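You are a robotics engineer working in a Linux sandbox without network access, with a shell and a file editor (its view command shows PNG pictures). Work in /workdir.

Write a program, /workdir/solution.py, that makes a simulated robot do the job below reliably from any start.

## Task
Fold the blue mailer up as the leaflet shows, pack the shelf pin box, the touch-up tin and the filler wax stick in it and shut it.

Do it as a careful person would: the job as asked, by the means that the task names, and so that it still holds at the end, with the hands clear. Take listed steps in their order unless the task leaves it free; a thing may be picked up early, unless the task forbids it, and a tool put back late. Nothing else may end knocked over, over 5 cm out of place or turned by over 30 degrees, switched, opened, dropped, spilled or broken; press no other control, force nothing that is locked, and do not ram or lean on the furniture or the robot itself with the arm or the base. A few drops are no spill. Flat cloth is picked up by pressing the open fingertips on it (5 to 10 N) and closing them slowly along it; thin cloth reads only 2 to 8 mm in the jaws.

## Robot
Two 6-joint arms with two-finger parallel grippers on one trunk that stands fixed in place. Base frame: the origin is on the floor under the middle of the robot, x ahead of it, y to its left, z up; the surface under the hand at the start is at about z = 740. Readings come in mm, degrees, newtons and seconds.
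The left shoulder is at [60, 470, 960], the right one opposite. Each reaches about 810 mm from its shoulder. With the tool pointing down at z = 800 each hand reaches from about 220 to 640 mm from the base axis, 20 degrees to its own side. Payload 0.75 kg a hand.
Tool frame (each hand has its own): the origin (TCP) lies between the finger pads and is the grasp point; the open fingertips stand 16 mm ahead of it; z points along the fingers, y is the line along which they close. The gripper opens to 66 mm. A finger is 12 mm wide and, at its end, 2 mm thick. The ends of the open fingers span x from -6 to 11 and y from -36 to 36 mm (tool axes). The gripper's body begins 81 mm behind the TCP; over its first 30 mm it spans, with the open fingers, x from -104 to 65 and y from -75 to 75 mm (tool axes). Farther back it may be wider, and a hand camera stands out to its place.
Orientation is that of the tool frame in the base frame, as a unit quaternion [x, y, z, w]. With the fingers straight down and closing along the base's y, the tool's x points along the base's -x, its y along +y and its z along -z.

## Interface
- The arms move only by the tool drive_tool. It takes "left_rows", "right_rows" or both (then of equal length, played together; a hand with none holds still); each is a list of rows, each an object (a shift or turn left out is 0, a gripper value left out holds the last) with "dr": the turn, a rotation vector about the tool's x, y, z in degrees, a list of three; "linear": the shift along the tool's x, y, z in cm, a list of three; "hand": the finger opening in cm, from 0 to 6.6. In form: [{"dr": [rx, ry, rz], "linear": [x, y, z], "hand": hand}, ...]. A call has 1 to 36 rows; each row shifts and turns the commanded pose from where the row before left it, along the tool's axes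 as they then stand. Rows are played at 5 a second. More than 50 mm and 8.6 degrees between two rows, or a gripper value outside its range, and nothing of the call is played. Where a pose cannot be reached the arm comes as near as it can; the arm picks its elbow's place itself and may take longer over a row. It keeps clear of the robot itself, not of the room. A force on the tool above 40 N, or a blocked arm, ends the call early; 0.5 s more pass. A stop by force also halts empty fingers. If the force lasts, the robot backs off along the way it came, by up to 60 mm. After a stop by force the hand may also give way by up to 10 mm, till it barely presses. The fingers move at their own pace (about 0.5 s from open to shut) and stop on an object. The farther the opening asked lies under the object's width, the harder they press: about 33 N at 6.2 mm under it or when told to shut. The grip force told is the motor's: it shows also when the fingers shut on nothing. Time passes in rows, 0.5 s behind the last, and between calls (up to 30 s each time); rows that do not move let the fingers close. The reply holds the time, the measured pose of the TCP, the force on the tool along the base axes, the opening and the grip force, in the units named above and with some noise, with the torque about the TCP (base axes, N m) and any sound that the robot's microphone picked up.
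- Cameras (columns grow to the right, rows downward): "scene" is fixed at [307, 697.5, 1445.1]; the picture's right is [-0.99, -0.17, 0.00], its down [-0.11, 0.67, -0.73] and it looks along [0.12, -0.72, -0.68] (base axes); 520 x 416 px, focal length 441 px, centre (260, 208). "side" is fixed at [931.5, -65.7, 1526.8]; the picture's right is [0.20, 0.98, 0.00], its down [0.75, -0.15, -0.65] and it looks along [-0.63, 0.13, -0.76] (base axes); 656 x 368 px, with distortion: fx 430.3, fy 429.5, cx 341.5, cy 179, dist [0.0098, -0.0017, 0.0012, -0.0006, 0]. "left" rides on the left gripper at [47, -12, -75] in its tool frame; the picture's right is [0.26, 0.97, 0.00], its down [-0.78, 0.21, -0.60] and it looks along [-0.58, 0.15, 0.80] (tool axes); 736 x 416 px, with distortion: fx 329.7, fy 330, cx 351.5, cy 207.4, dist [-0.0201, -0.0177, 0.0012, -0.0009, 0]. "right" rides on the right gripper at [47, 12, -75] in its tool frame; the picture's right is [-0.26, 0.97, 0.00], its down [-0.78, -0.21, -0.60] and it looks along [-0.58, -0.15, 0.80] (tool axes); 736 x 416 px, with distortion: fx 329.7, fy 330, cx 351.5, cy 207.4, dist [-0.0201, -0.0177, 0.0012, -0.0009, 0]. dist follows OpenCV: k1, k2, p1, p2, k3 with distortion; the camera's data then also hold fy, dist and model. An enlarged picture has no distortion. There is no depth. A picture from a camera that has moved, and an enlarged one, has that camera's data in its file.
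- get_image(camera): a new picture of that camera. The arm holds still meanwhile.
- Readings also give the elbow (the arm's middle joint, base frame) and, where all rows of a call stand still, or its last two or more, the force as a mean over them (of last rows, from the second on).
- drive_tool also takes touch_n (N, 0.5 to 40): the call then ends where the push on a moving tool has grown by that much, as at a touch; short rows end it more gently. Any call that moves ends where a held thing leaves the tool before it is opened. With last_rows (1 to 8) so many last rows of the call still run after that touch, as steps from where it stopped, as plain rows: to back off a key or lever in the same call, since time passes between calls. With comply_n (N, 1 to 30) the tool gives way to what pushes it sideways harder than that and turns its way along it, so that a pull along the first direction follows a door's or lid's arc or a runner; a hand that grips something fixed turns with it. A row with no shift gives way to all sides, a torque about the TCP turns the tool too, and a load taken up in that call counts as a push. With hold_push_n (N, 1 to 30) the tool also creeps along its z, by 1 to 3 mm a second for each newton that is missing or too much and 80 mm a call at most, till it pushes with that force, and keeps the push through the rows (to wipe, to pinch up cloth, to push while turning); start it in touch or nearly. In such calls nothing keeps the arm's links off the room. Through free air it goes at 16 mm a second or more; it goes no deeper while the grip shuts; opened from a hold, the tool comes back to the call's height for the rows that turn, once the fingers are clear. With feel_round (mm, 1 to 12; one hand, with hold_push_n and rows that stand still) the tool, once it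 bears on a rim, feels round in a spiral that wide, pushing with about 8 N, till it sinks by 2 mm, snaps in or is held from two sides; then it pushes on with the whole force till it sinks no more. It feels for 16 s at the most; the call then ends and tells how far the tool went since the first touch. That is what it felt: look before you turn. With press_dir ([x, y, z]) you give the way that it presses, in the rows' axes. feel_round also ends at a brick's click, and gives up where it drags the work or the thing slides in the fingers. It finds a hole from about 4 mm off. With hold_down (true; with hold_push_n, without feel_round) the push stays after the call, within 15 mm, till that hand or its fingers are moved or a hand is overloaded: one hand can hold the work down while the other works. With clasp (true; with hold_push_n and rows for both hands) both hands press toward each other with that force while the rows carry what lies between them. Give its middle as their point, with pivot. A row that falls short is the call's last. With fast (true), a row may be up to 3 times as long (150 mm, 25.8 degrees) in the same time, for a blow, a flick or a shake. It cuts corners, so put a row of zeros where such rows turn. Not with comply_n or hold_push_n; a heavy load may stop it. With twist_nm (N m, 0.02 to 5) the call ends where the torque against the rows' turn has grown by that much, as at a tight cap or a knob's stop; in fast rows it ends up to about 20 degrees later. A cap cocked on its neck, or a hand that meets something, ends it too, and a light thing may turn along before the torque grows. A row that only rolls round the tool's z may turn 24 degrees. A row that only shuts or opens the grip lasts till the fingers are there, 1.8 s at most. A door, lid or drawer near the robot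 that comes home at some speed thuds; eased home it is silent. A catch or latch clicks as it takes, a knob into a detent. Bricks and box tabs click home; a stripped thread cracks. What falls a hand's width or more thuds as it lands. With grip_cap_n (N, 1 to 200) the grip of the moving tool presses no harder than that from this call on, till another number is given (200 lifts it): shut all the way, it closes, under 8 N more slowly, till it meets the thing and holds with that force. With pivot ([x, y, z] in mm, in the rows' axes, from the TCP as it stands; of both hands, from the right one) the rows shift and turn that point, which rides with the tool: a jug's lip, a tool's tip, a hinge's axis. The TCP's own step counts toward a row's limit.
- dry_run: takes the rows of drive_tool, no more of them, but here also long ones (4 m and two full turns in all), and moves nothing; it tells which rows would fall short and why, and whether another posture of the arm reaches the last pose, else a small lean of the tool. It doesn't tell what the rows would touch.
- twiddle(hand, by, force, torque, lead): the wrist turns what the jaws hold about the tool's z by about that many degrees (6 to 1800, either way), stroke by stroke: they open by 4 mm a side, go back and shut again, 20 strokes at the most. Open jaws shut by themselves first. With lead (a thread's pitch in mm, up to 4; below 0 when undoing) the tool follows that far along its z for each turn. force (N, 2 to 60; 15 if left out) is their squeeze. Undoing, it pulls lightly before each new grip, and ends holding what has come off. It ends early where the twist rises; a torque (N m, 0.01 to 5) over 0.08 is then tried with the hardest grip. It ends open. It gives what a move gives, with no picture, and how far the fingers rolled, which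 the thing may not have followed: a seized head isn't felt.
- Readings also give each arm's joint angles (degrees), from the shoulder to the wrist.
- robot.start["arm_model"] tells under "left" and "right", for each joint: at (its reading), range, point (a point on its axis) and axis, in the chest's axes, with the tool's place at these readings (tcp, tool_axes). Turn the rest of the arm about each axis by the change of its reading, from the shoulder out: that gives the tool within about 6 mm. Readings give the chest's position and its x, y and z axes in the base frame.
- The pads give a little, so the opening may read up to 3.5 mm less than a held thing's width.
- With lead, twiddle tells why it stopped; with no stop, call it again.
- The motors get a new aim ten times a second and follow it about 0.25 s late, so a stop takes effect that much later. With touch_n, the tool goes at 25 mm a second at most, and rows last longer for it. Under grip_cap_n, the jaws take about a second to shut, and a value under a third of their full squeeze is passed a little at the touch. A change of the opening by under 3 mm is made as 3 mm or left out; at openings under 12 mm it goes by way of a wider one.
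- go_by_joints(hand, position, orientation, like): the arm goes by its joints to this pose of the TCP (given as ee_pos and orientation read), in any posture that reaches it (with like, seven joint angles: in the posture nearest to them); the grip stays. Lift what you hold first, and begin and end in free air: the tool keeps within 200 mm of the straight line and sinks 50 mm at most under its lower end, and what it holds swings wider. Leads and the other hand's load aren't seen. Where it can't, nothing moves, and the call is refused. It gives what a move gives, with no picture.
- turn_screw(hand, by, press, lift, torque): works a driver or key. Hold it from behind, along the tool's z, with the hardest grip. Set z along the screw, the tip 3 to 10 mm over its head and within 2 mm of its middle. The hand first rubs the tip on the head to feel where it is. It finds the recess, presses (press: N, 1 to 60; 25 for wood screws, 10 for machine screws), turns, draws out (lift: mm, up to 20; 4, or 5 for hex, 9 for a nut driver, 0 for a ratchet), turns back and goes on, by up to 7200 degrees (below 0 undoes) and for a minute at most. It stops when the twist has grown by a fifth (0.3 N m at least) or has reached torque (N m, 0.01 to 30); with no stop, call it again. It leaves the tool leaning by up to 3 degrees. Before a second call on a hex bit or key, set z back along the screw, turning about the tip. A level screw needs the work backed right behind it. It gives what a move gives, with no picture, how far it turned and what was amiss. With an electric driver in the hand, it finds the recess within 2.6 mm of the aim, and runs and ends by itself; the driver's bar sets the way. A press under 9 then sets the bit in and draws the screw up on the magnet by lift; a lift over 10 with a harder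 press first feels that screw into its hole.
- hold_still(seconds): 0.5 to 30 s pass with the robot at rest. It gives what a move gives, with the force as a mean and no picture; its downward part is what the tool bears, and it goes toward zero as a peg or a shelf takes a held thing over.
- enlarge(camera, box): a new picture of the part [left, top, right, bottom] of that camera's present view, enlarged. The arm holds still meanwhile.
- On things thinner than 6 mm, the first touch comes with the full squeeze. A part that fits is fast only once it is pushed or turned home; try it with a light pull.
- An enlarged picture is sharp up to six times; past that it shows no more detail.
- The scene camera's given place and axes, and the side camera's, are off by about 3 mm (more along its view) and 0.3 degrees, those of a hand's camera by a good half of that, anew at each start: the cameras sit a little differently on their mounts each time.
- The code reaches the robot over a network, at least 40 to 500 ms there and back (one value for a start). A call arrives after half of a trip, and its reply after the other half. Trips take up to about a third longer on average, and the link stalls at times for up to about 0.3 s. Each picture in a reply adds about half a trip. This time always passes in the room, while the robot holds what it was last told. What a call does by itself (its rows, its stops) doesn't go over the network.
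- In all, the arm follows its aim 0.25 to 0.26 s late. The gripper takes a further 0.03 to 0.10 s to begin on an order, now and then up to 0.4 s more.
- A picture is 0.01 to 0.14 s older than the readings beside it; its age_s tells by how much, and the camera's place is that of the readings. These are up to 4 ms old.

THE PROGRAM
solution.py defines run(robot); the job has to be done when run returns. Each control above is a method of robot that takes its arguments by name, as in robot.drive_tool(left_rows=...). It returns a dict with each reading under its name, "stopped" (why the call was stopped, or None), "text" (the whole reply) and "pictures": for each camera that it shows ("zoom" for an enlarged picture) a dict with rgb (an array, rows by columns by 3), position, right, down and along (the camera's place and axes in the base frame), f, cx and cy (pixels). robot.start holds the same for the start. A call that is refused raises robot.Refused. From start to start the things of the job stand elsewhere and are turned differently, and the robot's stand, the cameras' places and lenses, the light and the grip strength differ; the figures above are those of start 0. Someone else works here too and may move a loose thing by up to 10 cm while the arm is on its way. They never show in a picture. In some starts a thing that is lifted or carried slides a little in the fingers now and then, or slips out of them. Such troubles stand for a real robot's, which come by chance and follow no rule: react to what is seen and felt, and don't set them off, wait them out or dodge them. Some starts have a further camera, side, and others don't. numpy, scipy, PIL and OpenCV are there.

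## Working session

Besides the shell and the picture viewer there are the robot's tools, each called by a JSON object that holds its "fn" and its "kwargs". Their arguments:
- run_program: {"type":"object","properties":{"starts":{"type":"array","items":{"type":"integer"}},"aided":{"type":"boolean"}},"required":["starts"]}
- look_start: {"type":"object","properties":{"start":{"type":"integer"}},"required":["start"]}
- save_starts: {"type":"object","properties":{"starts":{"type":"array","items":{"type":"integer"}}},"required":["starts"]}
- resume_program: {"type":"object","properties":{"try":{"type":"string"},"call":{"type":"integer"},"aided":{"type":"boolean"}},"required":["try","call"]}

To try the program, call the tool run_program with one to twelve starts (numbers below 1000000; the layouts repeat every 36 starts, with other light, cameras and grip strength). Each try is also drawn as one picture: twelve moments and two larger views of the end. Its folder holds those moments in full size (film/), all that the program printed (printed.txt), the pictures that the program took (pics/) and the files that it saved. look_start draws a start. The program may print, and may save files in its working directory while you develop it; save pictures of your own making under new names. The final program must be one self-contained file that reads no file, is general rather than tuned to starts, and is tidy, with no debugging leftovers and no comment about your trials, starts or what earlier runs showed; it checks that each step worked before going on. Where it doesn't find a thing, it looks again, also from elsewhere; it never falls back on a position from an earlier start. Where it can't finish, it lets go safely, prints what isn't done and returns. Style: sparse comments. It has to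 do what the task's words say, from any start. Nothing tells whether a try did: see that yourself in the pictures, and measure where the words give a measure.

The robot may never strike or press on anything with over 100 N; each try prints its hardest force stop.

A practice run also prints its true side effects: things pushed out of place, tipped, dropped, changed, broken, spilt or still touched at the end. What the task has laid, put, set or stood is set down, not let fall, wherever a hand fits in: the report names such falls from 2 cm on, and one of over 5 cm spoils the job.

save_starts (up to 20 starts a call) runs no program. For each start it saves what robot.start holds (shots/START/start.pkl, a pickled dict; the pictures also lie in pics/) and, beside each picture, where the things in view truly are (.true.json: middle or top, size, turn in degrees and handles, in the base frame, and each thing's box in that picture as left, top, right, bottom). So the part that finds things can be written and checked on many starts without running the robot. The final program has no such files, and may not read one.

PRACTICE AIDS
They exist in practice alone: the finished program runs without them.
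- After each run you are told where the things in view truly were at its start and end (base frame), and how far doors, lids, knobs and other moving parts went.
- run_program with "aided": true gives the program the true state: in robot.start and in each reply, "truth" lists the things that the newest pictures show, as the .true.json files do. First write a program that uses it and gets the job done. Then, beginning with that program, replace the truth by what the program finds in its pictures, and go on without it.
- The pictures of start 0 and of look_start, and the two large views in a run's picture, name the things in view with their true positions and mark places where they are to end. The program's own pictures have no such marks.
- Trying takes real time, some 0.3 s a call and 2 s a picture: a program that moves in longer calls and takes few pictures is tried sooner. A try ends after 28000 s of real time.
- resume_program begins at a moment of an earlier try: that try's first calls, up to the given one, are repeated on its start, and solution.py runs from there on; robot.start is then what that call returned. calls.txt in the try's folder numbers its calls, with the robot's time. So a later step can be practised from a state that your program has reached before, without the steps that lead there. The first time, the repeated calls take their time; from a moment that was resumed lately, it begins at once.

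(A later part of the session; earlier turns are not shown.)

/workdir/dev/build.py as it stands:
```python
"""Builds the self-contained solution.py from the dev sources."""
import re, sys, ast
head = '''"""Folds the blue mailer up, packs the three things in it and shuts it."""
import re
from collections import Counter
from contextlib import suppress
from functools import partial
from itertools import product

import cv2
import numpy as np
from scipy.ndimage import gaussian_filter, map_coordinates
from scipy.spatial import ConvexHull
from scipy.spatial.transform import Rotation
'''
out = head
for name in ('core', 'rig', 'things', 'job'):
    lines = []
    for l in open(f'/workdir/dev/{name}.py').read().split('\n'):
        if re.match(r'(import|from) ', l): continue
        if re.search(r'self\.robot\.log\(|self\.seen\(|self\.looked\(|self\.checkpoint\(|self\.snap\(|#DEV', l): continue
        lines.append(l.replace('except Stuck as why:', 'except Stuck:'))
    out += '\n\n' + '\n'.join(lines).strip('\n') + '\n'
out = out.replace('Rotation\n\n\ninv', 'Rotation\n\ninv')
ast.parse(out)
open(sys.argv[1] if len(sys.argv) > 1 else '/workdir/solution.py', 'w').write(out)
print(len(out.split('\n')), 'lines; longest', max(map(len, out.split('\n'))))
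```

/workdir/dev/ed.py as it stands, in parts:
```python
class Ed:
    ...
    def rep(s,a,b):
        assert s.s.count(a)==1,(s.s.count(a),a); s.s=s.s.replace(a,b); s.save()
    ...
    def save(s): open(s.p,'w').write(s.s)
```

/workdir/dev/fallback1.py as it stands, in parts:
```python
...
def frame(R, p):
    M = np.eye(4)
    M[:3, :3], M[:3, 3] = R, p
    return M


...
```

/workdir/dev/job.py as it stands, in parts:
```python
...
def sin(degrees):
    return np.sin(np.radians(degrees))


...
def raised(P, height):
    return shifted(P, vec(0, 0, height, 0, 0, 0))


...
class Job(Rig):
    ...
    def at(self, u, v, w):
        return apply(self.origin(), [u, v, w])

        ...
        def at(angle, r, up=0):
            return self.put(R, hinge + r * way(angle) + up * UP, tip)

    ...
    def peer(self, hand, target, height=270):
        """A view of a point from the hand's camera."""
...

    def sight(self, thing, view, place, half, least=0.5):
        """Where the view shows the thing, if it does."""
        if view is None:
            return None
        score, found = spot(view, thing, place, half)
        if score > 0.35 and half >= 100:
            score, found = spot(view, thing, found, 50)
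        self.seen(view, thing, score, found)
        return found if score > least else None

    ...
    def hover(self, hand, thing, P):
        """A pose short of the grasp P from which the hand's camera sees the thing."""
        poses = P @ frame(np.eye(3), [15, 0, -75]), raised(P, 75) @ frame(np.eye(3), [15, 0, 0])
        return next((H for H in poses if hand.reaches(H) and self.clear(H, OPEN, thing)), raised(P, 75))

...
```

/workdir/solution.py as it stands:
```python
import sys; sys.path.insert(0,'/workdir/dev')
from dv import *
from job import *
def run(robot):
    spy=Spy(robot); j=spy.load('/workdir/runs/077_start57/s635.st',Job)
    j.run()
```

```bash
cd /workdir; cat dev/job.py | sed -n 780,1125p; cat dev/things.py
```

```text
        if self.holds(hand, thing):
            P = hand.pose()
            height = max(P[2, 3], way[-2][2, 3])
            self.move(hand, raised(P, height - P[2, 3]), raised(way[0], height - way[0][2, 3]), raised(way[0], 12))
            self.move(hand, way[0], speed=4)
            self.open_over(hand, thing, way[0])

    def let_go(self):
        """Gets both hands clear from wherever a step has left them."""
        for hand in sorted(self.hands.values(), key=lambda hand: norm(hand.push)):
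            if self.parked(hand):
                continue
            P, gap = hand.pose(hand.aim), min(OPEN, hand.gap + 12)
            back = P @ frame(np.eye(3), [0, 0, -85])
            for way in ([back, raised(back, 60)], [back], [raised(P, 120)], [raised(P, 50)]):
                try:
                    self.move(hand, P, P, *way, grip=gap, speed=14, grip_cap_n=200)
                    break
                except Stuck:
                    P = hand.pose(hand.aim)
            self.reset(hand)
            with suppress(Stuck):
                self.park(hand)

    # ------------------------------------------------------------ making room

    def slide_path(self, turning=True):
        goal = self.box + 1.08 * (HOME - self.box) * (1, 1, 1, turning)
        via = vec(min(self.box[0], 340) if abs(self.box[3]) > 5 else goal[0], *goal[1:])
        return [*np.linspace(self.box, via, 7), goal]

    def in_the_way(self, thing):
        """Whether the thing lies where the blank will slide or the hands will work."""
        u, v, _ = apply(inv(placed(HOME)), thing.corners()).T
        for u0, u1, v0, v1 in ((-140, 65, -345, 345), (65, 240, -165, 275), (240, 300, -100, 100)):
            if u.max() > u0 and u.min() < u1 and v.max() > v0 and v.min() < v1:
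                return True
        flat = np.vstack(BLANK.grid)
        swept = np.vstack([apply(placed(p), flat) for p in self.slide_path()])
        x, y, _ = abs(apply(inv(placed(thing.place)), swept)).T
        return bool(np.any((x < thing.length / 2 + 22) & (y < thing.width / 2 + 22)))

    def make_room(self):
        for thing in self.things:
            if thing.place is None or self.in_the_way(thing):
                self.move_aside(self.find(thing), thing)
                self.find(thing)
                self.release()

    def fingertip_path(self, hand, path, spots):
        for (u, v), tilt, turn in product(spots, (8, 16, 24, 32, 40), (0, -35, -70)):
            points = [apply(placed(p), [u, v * hand.sign, 3]) for p in path]
            poses = [tip_at(lean(hand.bearing(p) + turn * hand.sign, tilt), p, (8, 0, 16)) for p in points]
            if min(p[0] for p in points) > 265 and hand.reaches(raised(poses[0], 60), *poses):
                if self.clear(raised(poses[0], 12), 4, margin=9):
                    return poses

    def slide(self):
        """Slides the flat blank under the fingertips to where both hands reach all of it."""
        paths = {hand: self.fingertip_path(hand, self.slide_path(), ((-5, 130), (85, 112), (165, 100), (0, 190)))
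                 for hand in self.hands.values()}
        if not all(paths.values()):
            hand = self.left if self.box[1] > 0 else self.right
            paths = {hand: self.fingertip_path(hand, self.slide_path(False), ((45, 0), (45, 60), (100, 60)))}
            if not paths[hand]:
                raise Stuck('the blank is out of reach')
        for hand, poses in paths.items():
            self.swing(hand, raised(poses[0], 60), 4)
            self.move(hand, raised(poses[0], 10))
            self.move(hand, poses[0], poses[0], push=[NONE, -9 * UP], speed=4)
        tracks = {hand: [] for hand in paths}
        for hand, poses in paths.items():
            q = hand.aim
            for k, (A, B) in enumerate(zip(poses, poses[1:])):
                m = max(strides(p[k], p[k + 1], 9, 3) for p in paths.values())
                way = (B - A)[:3, 3] / max(norm((B - A)[:3, 3]), 1)
                for t in np.arange(1, m + 1) / m:
                    q = hand.joints(blend(A, B, t), q)
                    tracks[hand].append((q, 3.5 * way - 9 * UP, 4))
            tracks[hand].append((q, -9 * UP, 4))
        self.play(tracks)
        self.box = HOME.copy() if len(paths) > 1 else vec(*HOME[:3], self.box[3])
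        self.release()

    def carry_tray(self, hand):
        self.swing(hand, self.astride(hand, 110), 30)
        self.move(hand, self.astride(hand, 38), speed=15)
        self.move(hand, *[self.astride(hand, 38)] * 4, grip=0, grip_cap_n=200)
        self.box = HOME.copy()
        self.move(hand, *[self.astride(hand, 38)] * 2, speed=8)
        self.move(hand, *[self.astride(hand, w) for w in (38, 38, 38, 110)], grip=26)

    def release(self):
        """Lifts the hands that press on the box and parks both."""
        for hand in self.hands.values():
            if norm(hand.push):
                self.ease(hand, 110)
        for hand in self.hands.values():
            self.park(hand)

    def centre(self, slack):
        """Brings the box back to where both hands reach all of it."""
        for _ in range(4):
            x, y, _, yaw = (self.box - HOME) / slack
            if -6 < x < 10 and abs(y) < 9 and abs(yaw) < 3.5:
                return
            sides = [self.angle(name + ' outer') for name in HANDS]
            if self.locked:
                self.carry_tray(self.hands[self.locked[0]])
            elif max(sides) < 10:
                self.make_room()
                self.slide()
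            else:
                return
            self.release()
            self.look()

    # ------------------------------------------------------------ the steps, each with its check

    def again(self, name):
        """How often this has been tried before."""
        self.tried[name] += 1
        return self.tried[name] - 1

    def bent(self, name, least, slack):
        return self.angle(name) > least - slack * self.tried[name]

    def prepare(self):
        for thing in self.things:
            self.find(thing)
        self.make_room()

    def prepared(self):
        return all(thing.place is not None and not self.in_the_way(thing) for thing in self.things)

    def front_wall(self):
        if self.angle('front') < 8:
            self.expect({'front': 15})
            self.crack_front(min(14 + 2 * self.again('crack front'), 19))
        else:
            self.expect({'front': 92, 'left front ear': -30, 'right front ear': -30})
            self.hold_floor(self.right, 62, -50, lean(90, 35))
            self.push_front(min(156 + 5 * self.again('front'), 163))

    def back_wall(self):
        if self.angle('back') < 20 and self.angle('left wing') < 9:
            self.expect({'left wing': 20, 'back': 0, 'lid': 0})
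            return self.crack_wing(min(13 + 1.5 * self.again('crack wing'), 17))
        self.hold_floor(self.right, -22, -10, lean(180, 0))
        if self.angle('back') < 28:
            self.expect({'back': 44, 'lid': 1, 'left wing': 20})
            self.lift_lid()
            self.park(self.left)
            self.look()
        if self.angle('back') > 24:
            self.expect({'back': 88, 'lid': -52, 'left wing': 15, 'left back ear': -30, 'right back ear': -30})
            self.fold_back(min(156 + 5 * self.again('back'), 163))

    def open_ears(self, hand):
        names = {end: '%s %s ear' % (hand.name, wall) for end, wall in WALLS.items()}
        return {end: name for end, name in names.items() if not self.bent(name, 80, 3)}

    def ears_in(self, hand):
        return not self.open_ears(hand)

    def ears(self, hand):
        ears = self.open_ears(hand)
        self.expect({**{wall: self.angle(wall) - 6 for wall in WALLS.values()}, **dict.fromkeys(ears.values(), 90)})
        self.hold_floor(self.other(hand), -15, -40 * hand.sign, lean(180, 0), grip=36)
        for end, name in ears.items():
            self.fold_ear(hand, end, min(150 + 6 * self.again(name), 162))

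    def side(self, hand):
        return vec(*[self.angle(hand.name + part) for part in SIDE])

    def side_locked(self, hand):
        """A side wall is locked when it stands square and its tabs have clicked; it is then taken as fixed."""
        outer, top, inner = self.side(hand)
        looks_so = abs(top - 90) < 10 and abs(inner - 90) < 10 and self.tried[hand.name + ' tabs'] > 2
        if abs(outer - 90) > 9 or not (self.clicks >= 2 or looks_so):
            return False
        self.locked.append(hand.name)
        self.settled += [BLANK.index[hand.name + part] for part in SIDE + (' front ear', ' back ear')]
        self.angles[self.settled], self.clicks = 90, 0
        return True

    def side_wall(self, hand):
        holder, names = self.other(hand), [hand.name + part for part in SIDE]
        self.hold_box(holder)
        if not self.locked and self.angle(names[0]) < 25:
            leaning = {end: wall for end, wall in WALLS.items() if self.angle(wall) < 85 - 2 * self.tried[end]}
            for end, wall in leaning.items():
                self.again(end)
                self.expect({wall: 86, '%s %s ear' % (hand.name, wall): 90})
                self.right_wall(hand, end)
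            if leaning:
                return
        if self.side(hand) @ (2, 1, 1) < 7:
            self.expect(dict(zip(names, (0, 10, 0))))
            self.crack_side(hand, min(10 + 1.5 * self.again(names[1]), 14))
            self.park(hand)
            self.look()
        if self.side(hand) @ (2, 1, 1) < 7:
            return
        self.expect({**dict.fromkeys(names, 90), 'front': 89, 'back': 89})
        if self.side(hand)[0] < 75 or sum(self.side(hand)) < 240:
            self.clicks = 0
            self.roll_side(hand)
        else:
            self.swing(hand, self.astride(hand, 110, 84), 40)
            self.move(hand, self.astride(hand, 12, 84), speed=10)
        self.again(hand.name + ' tabs')
        self.seat_tabs(hand)
        self.ease(holder, 110)
        self.park(holder)
        self.press_rim(hand)

    def tuck(self):
        self.expect({'tuck': 59, 'lid': self.angle('lid')})
        self.hold_middle(self.left)
        self.bend_tuck(self.right, 108 + 6 * self.again('tuck'))

    def wing(self, hand):
        name = hand.name + ' wing'
        self.hold_middle(self.other(hand))
        if self.angle(name) < 35:
            self.expect({name: 56, 'lid': self.angle('lid')})
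            self.bend_wing(hand)
            self.park(hand)
            self.look()
        if self.angle(name) >= 35:
            self.expect({name: 90, 'lid': self.angle('lid')})
            self.squeeze_wing(hand, min(154 + 5 * self.again(name), 165))

    def inside(self, thing):
        if thing.place is None:
            return False
        u, v, _ = apply(inv(self.origin()), thing.place[:3])
        return abs(u) < 50 and abs(v) < 82

    def packed(self, thing):
        if self.inside(thing):
            hand, middle = self.hands[thing.side], vec(*self.at(0, thing.berth[1], 3), 0)
            self.park(self.other(hand))
            thing.place = self.sight(thing, self.peer(hand, middle[:3]), middle, 70, 0.35)
        return self.inside(thing)

    def pack(self, thing):
        hand = self.find(thing)
        if hand.name == thing.side and self.way_in(hand, thing):
            self.carry(hand, thing, self.way_in)
        else:
            self.move_aside(hand, thing)

    def excess(self, thing):
        """How far a packed thing lies out towards where the tuck and the wings will come down."""
        outline = thing.corners(vec(*thing.place[:3], self.box[3]) if thing.round else None)
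        u, v, _ = apply(inv(self.origin()), outline).T
        return vec(min(u.min() + 46, 0), min(v.min() + 76.5, 0) + max(v.max() - 76.5, 0), 0)

    def all_stowed(self):
        stowed = [self.packed(thing) and not self.excess(thing).any() for thing in self.things]
        return all(stowed) or self.tried['stow'] > 2 and all(map(self.inside, self.things))

    def stow(self):
        self.again('stow')
        for thing in self.things:
            self.release()
            if not self.inside(thing):
                self.pack(thing)
            elif self.excess(thing).any():
                shift = self.excess(thing) + 7 * np.sign(self.excess(thing))
                hand = self.left if thing.berth[1] > 0 else self.right
                self.drag(hand, thing, thing.place[:3] - self.origin()[:3, :3] @ shift)

    def shut(self):
        """Shuts the lid; if it has stayed half open, it is first opened again."""
        self.release()
        self.expect({'lid': 90, 'tuck': 90, 'left wing': 90, 'right wing': 90})
        if self.angle('lid') > 68:
            self.swing(self.left, raised(self.lid_pose(self.left, 180, 76, 0, OPEN)[0], 70), OPEN)
            return self.press_lid(self.left)
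        self.hold_rim(self.right)
        if self.angle('lid') > 15:
            self.expect({'lid': -20, 'tuck': self.angle('tuck')})
            self.open_lid(self.left)
        else:
            self.close_lid(self.left)

    def is_shut(self):
        return self.lid_home and self.angle('lid') > 76 and self.angle('tuck') > 70

    def plan(self):
        """The steps in their order: what each is called, its check, and what is done while the check fails."""
        steps = [('finding the mailer', lambda: self.surveyed, self.locate),
                 ('making room', self.prepared, self.prepare),
                 ('folding up the front wall', partial(self.bent, 'front', 88, 4), self.front_wall),
                 ('folding up the back wall', partial(self.bent, 'back', 88, 4), self.back_wall)]
        steps += [('folding in the %s ears' % name, partial(self.ears_in, hand), partial(self.ears, hand))
                  for name, hand in self.hands.items()]
        steps += [('locking the %s side wall' % name, partial(self.side_locked, hand), partial(self.side_wall, hand))
                  for name, hand in self.hands.items()]
        steps += [('bending the tuck', partial(self.bent, 'tuck', 50, 1), self.tuck)]
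        steps += [('bending the %s wing' % name, partial(self.bent, name + ' wing', 86.5, 1), partial(self.wing, hand))
                  for name, hand in reversed(self.hands.items())]
        steps += [('packing the ' + thing.name, partial(self.packed, thing), partial(self.pack, thing))
                  for thing in self.things]
        return steps + [('checking that the things lie clear of the flaps', self.all_stowed, self.stow),
                        ('shutting the lid', self.is_shut, self.shut)]

    def finish(self, check, work):
        """Repeats a step's work, with a look after each try, till its check holds."""
        slack = 1
        for left in range(TRIES, -1, -1):
            self.checkpoint()
            try:
                if check():
                    return True
                if not left:
                    break
                if self.done > 1 and self.angle('lid') < (-35 if self.locked else 20):
                    self.centre(slack)
                work()
                self.release()
            except Stuck as trouble:
                self.robot.log('STUCK', trouble)
                slack = 0.6 if 'reach' in str(trouble) else 1
                self.let_go()
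            if self.surveyed:
                with suppress(Stuck):
                    self.look()
        return False

    def run(self):
        plan = self.plan()
        while self.done < len(plan):
            self.robot.log('==', plan[self.done][0])
            if not self.finish(*plan[self.done][1:]):
                print('Not done:', ', '.join(name for name, *_ in plan[self.done:]))
                break
            self.done += 1
        self.let_go()


def run(robot):
    Job(robot).run()
from rig import *


# ---------------------------------------------------------------- the things to pack

class Thing:
    def __init__(self, name, size, side, berth, pitches):
        self.name, (self.length, self.width, self.height) = name, size
        self.side, self.berth, self.pitches = side, berth, pitches
        self.round, self.place, self.missed = self.length == self.width, None, np.inf

    def corners(self, place=None):
        x, y = self.length / 2, self.width / 2
        return apply(placed(self.place if place is None else place), cuboid(-x, x, -y, y, 0, self.height))


def ramp(x, low, high):
    return np.clip((x - low) / (high - low), 0, 1).astype(np.float32)


def patch(length, width, yaw, shift, step):
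    """An averaging kernel over a turned rectangle."""
    g = np.arange(-(48 // step), 48 // step + 1) * step
    X = np.stack(np.meshgrid(g, g, indexing='ij'), -1) @ rot([0, 0, 1], yaw)[:2, :2] - (shift, 0)
    return np.prod(ramp((length / 2, width / 2) - abs(X), -step / 2, step / 2), -1)


def mean_under(image, kernel):
    return cv2.filter2D(image, -1, kernel / kernel.sum(), borderType=cv2.BORDER_CONSTANT)


def block_score(inside, length, width, yaw, step):
    core = patch(length, width, yaw, 0, step)
    rims = [patch(length + a, width + b, yaw, 0, step) - core for a, b in ((10, 0), (0, 10))]
    return mean_under(inside, core) - sum(mean_under(inside, rim) for rim in rims) / 2


def spot(view, thing, place, half):
    """The best match for a thing lying near a place, as (score, place)."""
    step = 1 if half < 100 else 1.5 if thing.round else 3
    red, green, blue = np.moveaxis(np.log(view.rgb + 10), 2, 0)

    def above(image, height):
        values, seen = top_view(view, image, place, half, step, place[2] + height)
        return np.where(seen, values, np.nan)

    if thing.round:
        level = cv2.GaussianBlur(above((red + green + blue) / 3, thing.height), (0, 0), 0.8 / step)
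        gx, gy = np.nan_to_num(np.gradient(level, step))
        size = np.hypot(gx, gy) + 1e-9

        def edge(radius, sign, angle):
            facing = np.maximum(sign * (gx * np.cos(angle) + gy * np.sin(angle)) / size, 0)
            M = np.float32([[1, 0, -radius * np.sin(angle) / step], [0, 1, -radius * np.cos(angle) / step]])
            return cv2.warpAffine(facing ** 8 * size / np.hypot(size, 0.005), M, level.shape)

        scores = {0: sum(0.7 * edge(24.3, -1, a) + 0.3 * edge(21, 1, a) for a in np.arange(32) * np.pi / 16) / 32}
    else:
        letters = np.ones((int(7 / step) | 1,) * 2, np.uint8)
        tint = np.minimum(*[cv2.morphologyEx(np.nan_to_num(above(red - green, height)), cv2.MORPH_CLOSE, letters)
                            for height in (1, thing.height)])
        scores, yaws = {}, range(0, 180, 3 if step == 1 else 10)
        if thing.width < 30:
            label = ramp(tint, 0.3, 0.55)
            scores = {yaw: block_score(label, 48, thing.width, yaw, step) for yaw in yaws}
        else:
            card = ramp(tint, 0.05, 0.13) - ramp(tint, 0.55, 0.7)
            band = card * ramp(np.nan_to_num(above(blue - red, thing.height)), 0, 0.15)
            for yaw in yaws:
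                ends = [mean_under(band, patch(15, 40, yaw, shift, step)) for shift in (26, -26)]
                block = block_score(card, thing.length, thing.width, yaw, step)
                scores[yaw] = 0.7 * block + 0.3 * abs(ends[0] - ends[1])
    yaw = max(scores, key=lambda yaw: scores[yaw].max())
    i, j = np.unravel_index(scores[yaw].argmax(), scores[yaw].shape)
    return scores[yaw][i, j], vec(place[0] - half + i * step, place[1] - half + j * step, place[2], yaw)
```

```bash
cd /workdir/dev; cat ed.py; python3 - <<'EOF'
from ed import Ed
e = Ed('things.py')
e.rep('''def spot(view, thing, place, half):
    """The best match for a thing lying near a place, as (score, place)."""''',
'''def spot(view, thing, place, half, bias=0):
    """The best match for a thing lying near a place, as (score, place); bias favours the place's own turn."""''')
e.rep('''    yaw = max(scores, key=lambda yaw: scores[yaw].max())
''','''    yaw = max(scores, key=lambda yaw: scores[yaw].max() - bias * abs(np.sin(np.radians(yaw - place[-1]))))
''')
e.save() if hasattr(e,'save') else None
e = Ed('job.py')
e.rep('''    def sight(self, thing, view, place, half, least=0.5):''','''    def sight(self, thing, view, place, half, least=0.5, bias=0):''')
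e.rep('''        score, found = spot(view, thing, place, half)
''','''        score, found = spot(view, thing, place, half, bias)
''')
e.rep('''vec(*self.at(0, thing.berth[1], 3), 0)''','''vec(*self.at(0, thing.berth[1], 3), self.box[3])''')
e.rep('''self.peer(hand, middle[:3]), middle, 70, 0.35)''','''self.peer(hand, middle[:3]), middle, 70, 0.3, 0.2)''')
e.rep('''        poses = P @ frame(np.eye(3), [15, 0, -75]), raised(P, 75) @ frame(np.eye(3), [15, 0, 0])
''','''        poses = [P @ frame(np.eye(3), [15, 0, -75])] + [raised(P, 75) @ frame(np.eye(3), [x, 0, 0]) for x in (40, 15)]
''')
e.save() if hasattr(e,'save') else None
EOF
grep -n "bias" things.py job.py; grep -n "for x in (40, 15)" job.py; cd ..; python3 dev/fake.py 2>&1 | tail -5; python3 dev/build.py; python3 dev/unused.py; wc solution.py
```

```text
class Ed:
    def __init__(s,p): s.p='/workdir/dev/'+p; s.s=open(s.p).read()
    def rep(s,a,b):
        assert s.s.count(a)==1,(s.s.count(a),a); s.s=s.s.replace(a,b); s.save()
    def between(s,a,b,new):
        assert s.s.count(a)==1,(s.s.count(a),a)
        i=s.s.index(a); k=s.s.index(b,i); s.s=s.s[:i]+new+s.s[k:]; s.save()
    def save(s): open(s.p,'w').write(s.s)
things.py:38:def spot(view, thing, place, half, bias=0):
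things.py:39:    """The best match for a thing lying near a place, as (score, place); bias favours the place's own turn."""
things.py:73:    yaw = max(scores, key=lambda yaw: scores[yaw].max() - bias * abs(np.sin(np.radians(yaw - place[-1]))))
job.py:599:    def sight(self, thing, view, place, half, least=0.5, bias=0):
job.py:603:        score, found = spot(view, thing, place, half, bias)
689:        poses = [P @ frame(np.eye(3), [15, 0, -75])] + [raised(P, 75) @ frame(np.eye(3), [x, 0, 0]) for x in (40, 15)]
CLOSE roll_side:379 follow:353 (6, 'right', 'rail/cam')
CLOSE side_wall:992 seat_tabs:389 (6, 'right', 'rail/cam')
CLOSE side_wall:992 seat_tabs:398 (10, 'right', 'rail/cam')
CLOSE side_wall:992 seat_tabs:409 (10, 'left', 'rail/cam')
CLOSE side_wall:993 ease:122 (10, 'left', 'cam/rail')
1919 lines; longest 120
undefined set()
undefined self attrs set()
 1918 11786 93384 solution.py
```

```bash
cd /workdir; cp solution.py dev/built_083.py
```

```text
(no output)
```

{"fn": "run_program", "kwargs": {"starts": [61,62,63,64,90,93]}}

```text
start 61: the program ran to its end; ended at 1476 s after 566 calls; force stops 0; side effects: none; picture: runs/083_start61/film.png
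truly, at the start (base frame, mm): blue mailer middle [313.0, 73.0, 741.0], turned -106.0 degrees; shelf pin box middle [320.0, 366.0, 749.0], turned -78.0 degrees; blue mailer inside top [317.0, 72.0, 743.0], turned -106.0 degrees; touch-up tin middle [556.0, 260.0, 749.0], turned -125.0 degrees; filler wax stick middle [398.0, -260.0, 748.0], turned -4.0 degrees; blue mailer right back ear middle [360.0, -59.0, 741.0], turned to 0.0 degrees (shut 90.0, open 0.0); blue mailer right outer wall middle [278.0, -46.0, 741.0], turned to -0.0 degrees (shut 90.0, open 0.0); blue mailer right wall top middle [268.0, -78.0, 741.0], turned to 0.0 degrees (shut 90.0, open 0.0); blue mailer back wall middle [394.0, 50.0, 741.0], turned to -0.0 degrees (shut 90.0, open 0.0); blue mailer right lid wing middle [444.0, -74.0, 741.0], turned to 0.0 degrees (shut 90.0, open 0.0); blue mailer right inner wall middle [259.0, -110.0, 741.0], turned to 0.0 degrees (shut 90.0, open 0.0); blue mailer lid middle [473.0, 26.0, 741.0], turned to -0.0 degrees (shut 90.0, open 0.0); blue mailer right front ear middle [201.0, -12.0, 741.0], turned to -0.0 degrees (shut 90.0, open 0.0); blue mailer front wall middle [232.0, 97.0, 741.0], turned to 0.0 degrees (shut 90.0, open 0.0); blue mailer tuck flap middle [549.0, 4.0, 741.0], turned to -0.0 degrees (shut 90.0, open 0.0); blue mailer left inner wall middle [367.0, 257.0, 741.0], turned to 0.0 degrees (shut 90.0, open 0.0)
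truly, at the end (base frame, mm): blue mailer middle [358.0, 4.0, 741.0], turned -91.0 degrees; shelf pin box middle [361.0, 39.0, 752.0], turned 179.0 degrees; blue mailer inside top [362.0, 4.0, 743.0], turned -91.0 degrees; touch-up tin middle [359.0, -44.0, 752.0], turned 111.0 degrees; filler wax stick middle [363.0, -1.0, 751.0], turned -1.0 degrees; blue mailer left wall top middle [360.0, 95.0, 802.0], turned to 91.1 degrees (shut 90.0, open 0.0); blue mailer right wall top middle [357.0, -86.0, 802.0], turned to 90.7 degrees (shut 90.0, open 0.0); blue mailer left front ear middle [329.0, 95.0, 771.0], turned to 89.5 degrees (shut 90.0, open 0.0); blue mailer left outer wall middle [360.0, 98.0, 772.0], turned to 89.5 degrees (shut 90.0, open 0.0); blue mailer left lid wing middle [361.0, 86.0, 778.0], turned to 92.4 degrees (shut 90.0, open 0.0); blue mailer right front ear middle [326.0, -85.0, 771.0], turned to 89.5 degrees (shut 90.0, open 0.0); blue mailer left inner wall middle [360.0, 91.0, 772.0], turned to 88.2 degrees (shut 90.0, open 0.0); blue mailer right outer wall middle [357.0, -89.0, 772.0], turned to 89.5 degrees (shut 90.0, open 0.0); blue mailer right lid wing middle [358.0, -76.0, 778.0], turned to 93.6 degrees (shut 90.0, open 0.0); blue mailer right inner wall middle [357.0, -82.0, 772.0], turned to 88.7 degrees (shut 90.0, open 0.0); blue mailer left back ear middle [390.0, 94.0, 770.0], turned to 89.5 degrees (shut 90.0, open 0.0)
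truly, parts that move: blue mailer right back ear turns from 90 (shut) to 0 (open) degrees: 0 at the start, -51.3 to 140.9 on the way, 89.5 at the end; blue mailer right outer wall turns from 90 (shut) to 0 (open) degrees: -0 at the start, -0 to 90.5 on the way, 89.5 at the end; blue mailer right wall top turns from 90 (shut) to 0 (open) degrees: 0 at the start, 0 to 99 on the way, 90.7 at the end; blue mailer back wall turns from 90 (shut) to 0 (open) degrees: -0 at the start, -0 to 159.6 on the way, 91.2 at the end; blue mailer right lid wing turns from 90 (shut) to 0 (open) degrees: 0 at the start, -0.7 to 156.8 on the way, 93.6 at the end; blue mailer right inner wall turns from 90 (shut) to 0 (open) degrees: 0 at the start, 0 to 108.3 on the way, 88.7 at the end; blue mailer lid turns from 90 (shut) to 0 (open) degrees: -0 at the start, -95.4 to 91.4 on the way, 91.4 at the end; blue mailer right front ear turns from 90 (shut) to 0 (open) degrees: -0 at the start, -59 to 164.3 on the way, 89.5 at the end

start 62: the program ran to its end; ended at 1687 s after 661 calls; force stops 0; side effects: none; picture: runs/083_start62/film.png
truly, at the start (base frame, mm): blue mailer middle [333.0, 79.0, 741.0], turned -90.0 degrees; shelf pin box middle [428.0, 365.0, 749.0], turned -78.0 degrees; blue mailer inside top [337.0, 79.0, 743.0], turned -90.0 degrees; touch-up tin middle [643.0, 291.0, 749.0], turned -63.0 degrees; filler wax stick middle [467.0, -282.0, 748.0], turned -21.0 degrees; blue mailer right wall top middle [334.0, -79.0, 741.0], turned to 0.0 degrees (shut 90.0, open 0.0); blue mailer right inner wall middle [334.0, -112.0, 741.0], turned to 0.0 degrees (shut 90.0, open 0.0); blue mailer right outer wall middle [334.0, -45.0, 741.0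], turned to -0.0 degrees (shut 90.0, open 0.0); blue mailer right back ear middle [417.0, -35.0, 741.0], turned to 0.0 degrees (shut 90.0, open 0.0); blue mailer right front ear middle [250.0, -35.0, 741.0], turned to -0.0 degrees (shut 90.0, open 0.0); blue mailer left inner wall middle [332.0, 270.0, 741.0], turned to 0.0 degrees (shut 90.0, open 0.0); blue mailer left wall top middle [332.0, 237.0, 741.0], turned to 0.0 degrees (shut 90.0, open 0.0); blue mailer left back ear middle [416.0, 193.0, 741.0], turned to 0.0 degrees (shut 90.0, open 0.0); blue mailer right lid wing middle [501.0, -25.0, 741.0], turned to 0.0 degrees (shut 90.0, open 0.0); blue mailer left lid wing middle [500.0, 184.0, 741.0], turned to 0.0 degrees (shut 90.0, open 0.0); blue mailer back wall middle [418.0, 79.0, 741.0], turned to -0.0 degrees (shut 90.0, open 0.0)
truly, at the end (base frame, mm): blue mailer middle [360.0, 0.0, 741.0], turned -92.0 degrees; shelf pin box middle [363.0, 36.0, 752.0], turned 179.0 degrees; blue mailer inside top [364.0, -1.0, 743.0], turned -92.0 degrees; touch-up tin middle [358.0, -42.0, 752.0], turned -115.0 degrees; filler wax stick middle [365.0, -3.0, 751.0], turned -2.0 degrees; blue mailer right wall top middle [358.0, -91.0, 803.0], turned to 89.7 degrees (shut 90.0, open 0.0); blue mailer left wall top middle [362.0, 90.0, 802.0], turned to 93.6 degrees (shut 90.0, open 0.0); blue mailer right front ear middle [327.0, -90.0, 771.0], turned to 89.7 degrees (shut 90.0, open 0.0); blue mailer right outer wall middle [358.0, -94.0, 772.0], turned to 89.6 degrees (shut 90.0, open 0.0); blue mailer left front ear middle [332.0, 90.0, 771.0], turned to 89.5 degrees (shut 90.0, open 0.0); blue mailer right lid wing middle [359.0, -82.0, 778.0], turned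 to 90.4 degrees (shut 90.0, open 0.0); blue mailer left outer wall middle [362.0, 93.0, 772.0], turned to 89.6 degrees (shut 90.0, open 0.0); blue mailer right inner wall middle [358.0, -87.0, 773.0], turned to 89.6 degrees (shut 90.0, open 0.0); blue mailer left lid wing middle [363.0, 80.0, 778.0], turned to 93.4 degrees (shut 90.0, open 0.0); blue mailer left inner wall middle [362.0, 86.0, 772.0], turned to 85.8 degrees (shut 90.0, open 0.0); blue mailer right back ear middle [387.0, -91.0, 770.0], turned to 89.5 degrees (shut 90.0, open 0.0)
truly, parts that move: blue mailer right wall top turns from 90 (shut) to 0 (open) degrees: 0 at the start, 0 to 98.3 on the way, 89.7 at the end; blue mailer right inner wall turns from 90 (shut) to 0 (open) degrees: 0 at the start, 0 to 107.8 on the way, 89.6 at the end; blue mailer right outer wall turns from 90 (shut) to 0 (open) degrees: -0 at the start, -0 to 90.5 on the way, 89.6 at the end; blue mailer right back ear turns from 90 (shut) to 0 (open) degrees: 0 at the start, -29.5 to 141.1 on the way, 89.5 at the end; blue mailer right front ear turns from 90 (shut) to 0 (open) degrees: -0 at the start, -58.9 to 161.8 on the way, 89.7 at the end; blue mailer left inner wall turns from 90 (shut) to 0 (open) degrees: 0 at the start, -0.4 to 108.7 on the way, 85.8 at the end; blue mailer left wall top turns from 90 (shut) to 0 (open) degrees: 0 at the start, -0.3 to 98.6 on the way, 93.6 at the end; blue mailer left back ear turns from 90 (shut) to 0 (open) degrees: 0 at the start, -58 to 161 on the way, 89.5 at the end

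start 63: the program ran to its end; ended at 859 s after 344 calls; force stops 0; side effects: none; picture: runs/083_start63/film.png
truly, at the start (base frame, mm): blue mailer middle [349.0, 5.0, 741.0], turned -118.0 degrees; shelf pin box middle [424.0, 415.0, 749.0], turned -81.0 degrees; blue mailer inside top [352.0, 3.0, 743.0], turned -118.0 degrees; touch-up tin middle [512.0, 282.0, 749.0], turned -80.0 degrees; filler wax stick middle [486.0, -232.0, 748.0], turned -9.0 degrees; blue mailer back wall middle [423.0, -35.0, 741.0], turned to -0.0 degrees (shut 90.0, open 0.0); blue mailer right outer wall middle [290.0, -104.0, 741.0], turned to -0.0 degrees (shut 90.0, open 0.0); blue mailer right back ear middle [368.0, -134.0, 741.0], turned to 0.0 degrees (shut 90.0, open 0.0); blue mailer right wall top middle [274.0, -134.0, 741.0], turned to 0.0 degrees (shut 90.0, open 0.0); blue mailer front wall middle [274.0, 45.0, 741.0], turned to 0.0 degrees (shut 90.0, open 0.0); blue mailer right front ear middle [222.0, -56.0, 741.0], turned to -0.0 degrees (shut 90.0, open 0.0); blue mailer left inner wall middle [439.0, 173.0, 741.0], turned to 0.0 degrees (shut 90.0, open 0.0); blue mailer lid middle [496.0, -74.0, 741.0], turned to -0.0 degrees (shut 90.0, open 0.0); blue mailer right inner wall middle [258.0, -163.0, 741.0], turned to 0.0 degrees (shut 90.0, open 0.0); blue mailer right lid wing middle [447.0, -166.0, 741.0], turned to 0.0 degrees (shut 90.0, open 0.0); blue mailer left front ear middle [329.0, 145.0, 741.0], turned to -0.0 degrees (shut 90.0, open 0.0)
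truly, at the end (base frame, mm): blue mailer middle [366.0, 0.0, 742.0], turned -92.0 degrees; shelf pin box middle [424.0, 415.0, 749.0], turned -81.0 degrees; blue mailer inside top [370.0, 0.0, 743.0], turned -92.0 degrees; touch-up tin middle [339.0, 491.0, 749.0], turned -80.0 degrees; filler wax stick middle [433.0, -421.0, 748.0], turned -9.0 degrees; blue mailer left front ear middle [304.0, 112.0, 771.0], turned to -32.4 degrees (shut 90.0, open 0.0); blue mailer right front ear middle [297.0, -107.0, 771.0], turned to -32.4 degrees (shut 90.0, open 0.0); blue mailer right inner wall middle [360.0, -191.0, 742.0], turned to -0.0 degrees (shut 90.0, open 0.0); blue mailer left inner wall middle [372.0, 191.0, 742.0], turned to -0.0 degrees (shut 90.0, open 0.0); blue mailer right wall top middle [361.0, -158.0, 742.0], turned to 0.2 degrees (shut 90.0, open 0.0); blue mailer left wall top middle [371.0, 158.0, 742.0], turned to 0.8 degrees (shut 90.0, open 0.0); blue mailer left lid wing middle [502.0, 96.0, 825.0], turned to 34.3 degrees (shut 90.0, open 0.0); blue mailer right lid wing middle [503.0, -109.0, 815.0], turned to 0.1 degrees (shut 90.0, open 0.0); blue mailer right outer wall middle [362.0, -124.0, 742.0], turned to 0.0 degrees (shut 90.0, open 0.0); blue mailer left outer wall middle [370.0, 124.0, 742.0], turned to 0.0 degrees (shut 90.0, open 0.0); blue mailer right back ear middle [438.0, -116.0, 760.0], turned to 0.1 degrees (shut 90.0, open 0.0)
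truly, parts that move: blue mailer back wall turns from 90 (shut) to 0 (open) degrees: -0 at the start, -0 to 80.3 on the way, 39.9 at the end; blue mailer right outer wall turns from 90 (shut) to 0 (open) degrees: -0 at the start, -0 to 0.1 on the way, 0 at the end; blue mailer right back ear turns from 90 (shut) to 0 (open) degrees: 0 at the start, 0 to 0.1 on the way, 0.1 at the end; blue mailer right wall top turns from 90 (shut) to 0 (open) degrees: 0 at the start, 0 to 0.3 on the way, 0.2 at the end; blue mailer front wall turns from 90 (shut) to 0 (open) degrees: 0 at the start, 0 to 155.9 on the way, 92.5 at the end; blue mailer right front ear turns from 90 (shut) to 0 (open) degrees: -0 at the start, -61.5 to -0 on the way, -32.4 at the end; blue mailer left inner wall turns from 90 (shut) to 0 (open) degrees: 0 at the start, 0 to 0 on the way, -0 at the end; blue mailer lid turns from 90 (shut) to 0 (open) degrees: -0 at the start, -0 to 8.7 on the way, 0.7 at the end
Not done: folding up the back wall, folding in the left ears, folding in the right ears, locking the left side wall, locking the right side wall, bending the tuck, bending the right wing, bending the left wing, packing the shelf pin box, packing the touch-up tin, packing the filler wax stick, checking that the things lie clear of the flaps, shutting the lid

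start 64: the program ran to its end; ended at 1600 s after 599 calls; force stops 0; side effects: none; picture: runs/083_start64/film.png
truly, at the start (base frame, mm): blue mailer middle [352.0, 148.0, 741.0], turned -67.0 degrees; shelf pin box middle [426.0, 369.0, 749.0], turned -93.0 degrees; blue mailer inside top [356.0, 149.0, 743.0], turned -67.0 degrees; touch-up tin middle [572.0, 383.0, 749.0], turned -66.0 degrees; filler wax stick middle [634.0, -225.0, 748.0], turned -51.0 degrees; blue mailer right front ear middle [320.0, 11.0, 741.0], turned to -0.0 degrees (shut 90.0, open 0.0); blue mailer right inner wall middle [427.0, -28.0, 741.0], turned to 0.0 degrees (shut 90.0, open 0.0); blue mailer right wall top middle [414.0, 3.0, 741.0], turned to 0.0 degrees (shut 90.0, open 0.0); blue mailer right outer wall middle [400.0, 34.0, 741.0], turned to -0.0 degrees (shut 90.0, open 0.0); blue mailer right back ear middle [473.0, 76.0, 741.0], turned to 0.0 degrees (shut 90.0, open 0.0); blue mailer front wall middle [274.0, 115.0, 741.0], turned to 0.0 degrees (shut 90.0, open 0.0); blue mailer left back ear middle [384.0, 285.0, 741.0], turned to 0.0 degrees (shut 90.0, open 0.0); blue mailer left inner wall middle [277.0, 324.0, 741.0], turned to 0.0 degrees (shut 90.0, open 0.0); blue mailer left lid wing middle [465.0, 310.0, 741.0], turned to 0.0 degrees (shut 90.0, open 0.0); blue mailer left wall top middle [290.0, 293.0, 741.0], turned to 0.0 degrees (shut 90.0, open 0.0); blue mailer left outer wall middle [303.0, 262.0, 741.0], turned to -0.0 degrees (shut 90.0, open 0.0)
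truly, at the end (base frame, mm): blue mailer middle [352.0, 7.0, 741.0], turned -90.0 degrees; shelf pin box middle [354.0, 44.0, 752.0], turned -180.0 degrees; blue mailer inside top [356.0, 7.0, 743.0], turned -90.0 degrees; touch-up tin middle [351.0, -40.0, 752.0], turned -146.0 degrees; filler wax stick middle [353.0, 3.0, 751.0], turned 1.0 degrees; blue mailer left wall top middle [351.0, 97.0, 803.0], turned to 90.1 degrees (shut 90.0, open 0.0); blue mailer right wall top middle [352.0, -83.0, 803.0], turned to 89.9 degrees (shut 90.0, open 0.0); blue mailer left front ear middle [321.0, 97.0, 771.0], turned to 89.5 degrees (shut 90.0, open 0.0); blue mailer left outer wall middle [351.0, 100.0, 772.0], turned to 89.5 degrees (shut 90.0, open 0.0); blue mailer left lid wing middle [352.0, 88.0, 778.0], turned to 92.2 degrees (shut 90.0, open 0.0); blue mailer left inner wall middle [351.0, 93.0, 773.0], turned to 89.2 degrees (shut 90.0, open 0.0); blue mailer right front ear middle [322.0, -83.0, 771.0], turned to 89.9 degrees (shut 90.0, open 0.0); blue mailer right outer wall middle [352.0, -87.0, 772.0], turned to 89.6 degrees (shut 90.0, open 0.0); blue mailer right lid wing middle [353.0, -74.0, 778.0], turned to 92.8 degrees (shut 90.0, open 0.0); blue mailer left back ear middle [381.0, 97.0, 770.0], turned to 89.5 degrees (shut 90.0, open 0.0); blue mailer right inner wall middle [352.0, -80.0, 773.0], turned to 89.4 degrees (shut 90.0, open 0.0)
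truly, parts that move: blue mailer right front ear turns from 90 (shut) to 0 (open) degrees: -0 at the start, -58.6 to 171.7 on the way, 89.9 at the end; blue mailer right inner wall turns from 90 (shut) to 0 (open) degrees: 0 at the start, 0 to 109.8 on the way, 89.4 at the end; blue mailer right wall top turns from 90 (shut) to 0 (open) degrees: 0 at the start, -0.1 to 98.9 on the way, 89.9 at the end; blue mailer right outer wall turns from 90 (shut) to 0 (open) degrees: -0 at the start, -0 to 90.6 on the way, 89.6 at the end; blue mailer right back ear turns from 90 (shut) to 0 (open) degrees: 0 at the start, -46 to 154.5 on the way, 89.6 at the end; blue mailer front wall turns from 90 (shut) to 0 (open) degrees: 0 at the start, 0 to 154.9 on the way, 89.3 at the end; blue mailer left back ear turns from 90 (shut) to 0 (open) degrees: 0 at the start, -69.2 to 160.1 on the way, 89.5 at the end; blue mailer left inner wall turns from 90 (shut) to 0 (open) degrees: 0 at the start, 0 to 109 on the way, 89.2 at the end

start 90: the program ran to its end; ended at 1459 s after 596 calls; force stops 0; side effects: none; picture: runs/083_start90/film.png
truly, at the start (base frame, mm): blue mailer middle [325.0, 136.0, 741.0], turned -69.0 degrees; shelf pin box middle [388.0, 353.0, 749.0], turned -87.0 degrees; blue mailer inside top [328.0, 138.0, 743.0], turned -69.0 degrees; touch-up tin middle [495.0, 415.0, 749.0], turned -110.0 degrees; filler wax stick middle [468.0, -152.0, 748.0], turned -37.0 degrees; blue mailer right front ear middle [287.0, 0.0, 741.0], turned to -0.0 degrees (shut 90.0, open 0.0); blue mailer right outer wall middle [369.0, 20.0, 741.0], turned to -0.0 degrees (shut 90.0, open 0.0); blue mailer right wall top middle [381.0, -11.0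, 741.0], turned to 0.0 degrees (shut 90.0, open 0.0); blue mailer left back ear middle [362.0, 272.0, 741.0], turned to 0.0 degrees (shut 90.0, open 0.0); blue mailer left lid wing middle [444.0, 294.0, 741.0], turned to 0.0 degrees (shut 90.0, open 0.0); blue mailer front wall middle [246.0, 106.0, 741.0], turned to 0.0 degrees (shut 90.0, open 0.0); blue mailer right inner wall middle [393.0, -42.0, 741.0], turned to 0.0 degrees (shut 90.0, open 0.0); blue mailer left wall top middle [268.0, 284.0, 741.0], turned to 0.0 degrees (shut 90.0, open 0.0); blue mailer left inner wall middle [256.0, 315.0, 741.0], turned to 0.0 degrees (shut 90.0, open 0.0); blue mailer left outer wall middle [280.0, 252.0, 741.0], turned to -0.0 degrees (shut 90.0, open 0.0); blue mailer right back ear middle [443.0, 60.0, 741.0], turned to 0.0 degrees (shut 90.0, open 0.0)
truly, at the end (base frame, mm): blue mailer middle [359.0, 6.0, 741.0], turned -91.0 degrees; shelf pin box middle [362.0, 45.0, 752.0], turned 179.0 degrees; blue mailer inside top [363.0, 6.0, 743.0], turned -91.0 degrees; touch-up tin middle [358.0, -39.0, 752.0], turned 168.0 degrees; filler wax stick middle [364.0, 3.0, 751.0], turned -1.0 degrees; blue mailer left wall top middle [361.0, 96.0, 803.0], turned to 90.3 degrees (shut 90.0, open 0.0); blue mailer right wall top middle [358.0, -84.0, 802.0], turned to 93.6 degrees (shut 90.0, open 0.0); blue mailer left front ear middle [330.0, 97.0, 771.0], turned to 89.5 degrees (shut 90.0, open 0.0); blue mailer left outer wall middle [361.0, 100.0, 772.0], turned to 89.5 degrees (shut 90.0, open 0.0); blue mailer left lid wing middle [362.0, 89.0, 778.0], turned to 89.0 degrees (shut 90.0, open 0.0); blue mailer left inner wall middle [361.0, 93.0, 773.0], turned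 to 89.0 degrees (shut 90.0, open 0.0); blue mailer right front ear middle [328.0, -83.0, 771.0], turned to 89.8 degrees (shut 90.0, open 0.0); blue mailer right outer wall middle [358.0, -87.0, 772.0], turned to 89.6 degrees (shut 90.0, open 0.0); blue mailer right lid wing middle [359.0, -75.0, 778.0], turned to 92.8 degrees (shut 90.0, open 0.0); blue mailer right inner wall middle [358.0, -80.0, 772.0], turned to 85.8 degrees (shut 90.0, open 0.0); blue mailer left back ear middle [390.0, 96.0, 770.0], turned to 89.5 degrees (shut 90.0, open 0.0)
truly, parts that move: blue mailer right front ear turns from 90 (shut) to 0 (open) degrees: -0 at the start, -61.7 to 171.5 on the way, 89.8 at the end; blue mailer right outer wall turns from 90 (shut) to 0 (open) degrees: -0 at the start, -0 to 90.5 on the way, 89.6 at the end; blue mailer right wall top turns from 90 (shut) to 0 (open) degrees: 0 at the start, 0 to 98.9 on the way, 93.6 at the end; blue mailer left back ear turns from 90 (shut) to 0 (open) degrees: 0 at the start, -65 to 160.5 on the way, 89.5 at the end; blue mailer left lid wing turns from 90 (shut) to 0 (open) degrees: 0 at the start, 0 to 157.6 on the way, 89 at the end; blue mailer front wall turns from 90 (shut) to 0 (open) degrees: 0 at the start, 0 to 156 on the way, 89.3 at the end; blue mailer right inner wall turns from 90 (shut) to 0 (open) degrees: 0 at the start, 0 to 107.2 on the way, 85.8 at the end; blue mailer left wall top turns from 90 (shut) to 0 (open) degrees: 0 at the start, 0 to 98.5 on the way, 90.3 at the end

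start 93: the program ran to its end; ended at 1556 s after 607 calls; force stops 1, the hardest at 43 N; side effects: none; picture: runs/083_start93/film.png
truly, at the start (base frame, mm): blue mailer middle [329.0, 127.0, 741.0], turned -74.0 degrees; shelf pin box middle [405.0, 415.0, 749.0], turned -48.0 degrees; blue mailer inside top [333.0, 128.0, 743.0], turned -74.0 degrees; touch-up tin middle [520.0, 374.0, 749.0], turned -111.0 degrees; filler wax stick middle [638.0, -158.0, 748.0], turned -25.0 degrees; blue mailer right front ear middle [281.0, -6.0, 741.0], turned to -0.0 degrees (shut 90.0, open 0.0); blue mailer right outer wall middle [364.0, 8.0, 741.0], turned to -0.0 degrees (shut 90.0, open 0.0); blue mailer right wall top middle [374.0, -24.0, 741.0], turned to 0.0 degrees (shut 90.0, open 0.0); blue mailer right inner wall middle [383.0, -56.0, 741.0], turned to 0.0 degrees (shut 90.0, open 0.0); blue mailer front wall middle [248.0, 103.0, 741.0], turned to 0.0 degrees (shut 90.0, open 0.0); blue mailer right back ear middle [441.0, 41.0, 741.0], turned to 0.0 degrees (shut 90.0, open 0.0); blue mailer back wall middle [410.0, 151.0, 741.0], turned to -0.0 degrees (shut 90.0, open 0.0); blue mailer left inner wall middle [275.0, 310.0, 741.0], turned to 0.0 degrees (shut 90.0, open 0.0); blue mailer left wall top middle [284.0, 278.0, 741.0], turned to 0.0 degrees (shut 90.0, open 0.0); blue mailer left front ear middle [217.0, 212.0, 741.0], turned to -0.0 degrees (shut 90.0, open 0.0); blue mailer left back ear middle [376.0, 259.0, 741.0], turned to 0.0 degrees (shut 90.0, open 0.0)
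truly, at the end (base frame, mm): blue mailer middle [362.0, 2.0, 741.0], turned -90.0 degrees; shelf pin box middle [364.0, 41.0, 752.0], turned 180.0 degrees; blue mailer inside top [366.0, 2.0, 743.0], turned -90.0 degrees; touch-up tin middle [364.0, -48.0, 752.0], turned 172.0 degrees; filler wax stick middle [364.0, -2.0, 751.0], turned 0.0 degrees; blue mailer right wall top middle [362.0, -89.0, 802.0], turned to 93.6 degrees (shut 90.0, open 0.0); blue mailer left wall top middle [361.0, 92.0, 802.0], turned to 90.5 degrees (shut 90.0, open 0.0); blue mailer right front ear middle [332.0, -89.0, 771.0], turned to 89.8 degrees (shut 90.0, open 0.0); blue mailer right outer wall middle [362.0, -92.0, 772.0], turned to 89.6 degrees (shut 90.0, open 0.0); blue mailer left front ear middle [330.0, 92.0, 771.0], turned to 89.5 degrees (shut 90.0, open 0.0); blue mailer left outer wall middle [361.0, 95.0, 772.0], turned to 89.5 degrees (shut 90.0, open 0.0); blue mailer right lid wing middle [363.0, -79.0, 778.0], turned to 92.9 degrees (shut 90.0, open 0.0); blue mailer left lid wing middle [362.0, 83.0, 778.0], turned to 92.5 degrees (shut 90.0, open 0.0); blue mailer right inner wall middle [362.0, -85.0, 772.0], turned to 85.7 degrees (shut 90.0, open 0.0); blue mailer left inner wall middle [361.0, 88.0, 772.0], turned to 88.8 degrees (shut 90.0, open 0.0); blue mailer right back ear middle [392.0, -88.0, 770.0], turned to 89.5 degrees (shut 90.0, open 0.0)
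truly, parts that move: blue mailer right front ear turns from 90 (shut) to 0 (open) degrees: -0 at the start, -59.8 to 170 on the way, 89.8 at the end; blue mailer right outer wall turns from 90 (shut) to 0 (open) degrees: -0 at the start, -0 to 90.5 on the way, 89.6 at the end; blue mailer right wall top turns from 90 (shut) to 0 (open) degrees: 0 at the start, 0 to 99.1 on the way, 93.6 at the end; blue mailer right inner wall turns from 90 (shut) to 0 (open) degrees: 0 at the start, 0 to 109.9 on the way, 85.7 at the end; blue mailer front wall turns from 90 (shut) to 0 (open) degrees: 0 at the start, 0 to 155.3 on the way, 89.3 at the end; blue mailer right back ear turns from 90 (shut) to 0 (open) degrees: 0 at the start, -49 to 141.5 on the way, 89.5 at the end; blue mailer back wall turns from 90 (shut) to 0 (open) degrees: -0 at the start, -0.4 to 159.9 on the way, 91.1 at the end; blue mailer left inner wall turns from 90 (shut) to 0 (open) degrees: 0 at the start, -0.2 to 109.5 on the way, 88.8 at the end
```

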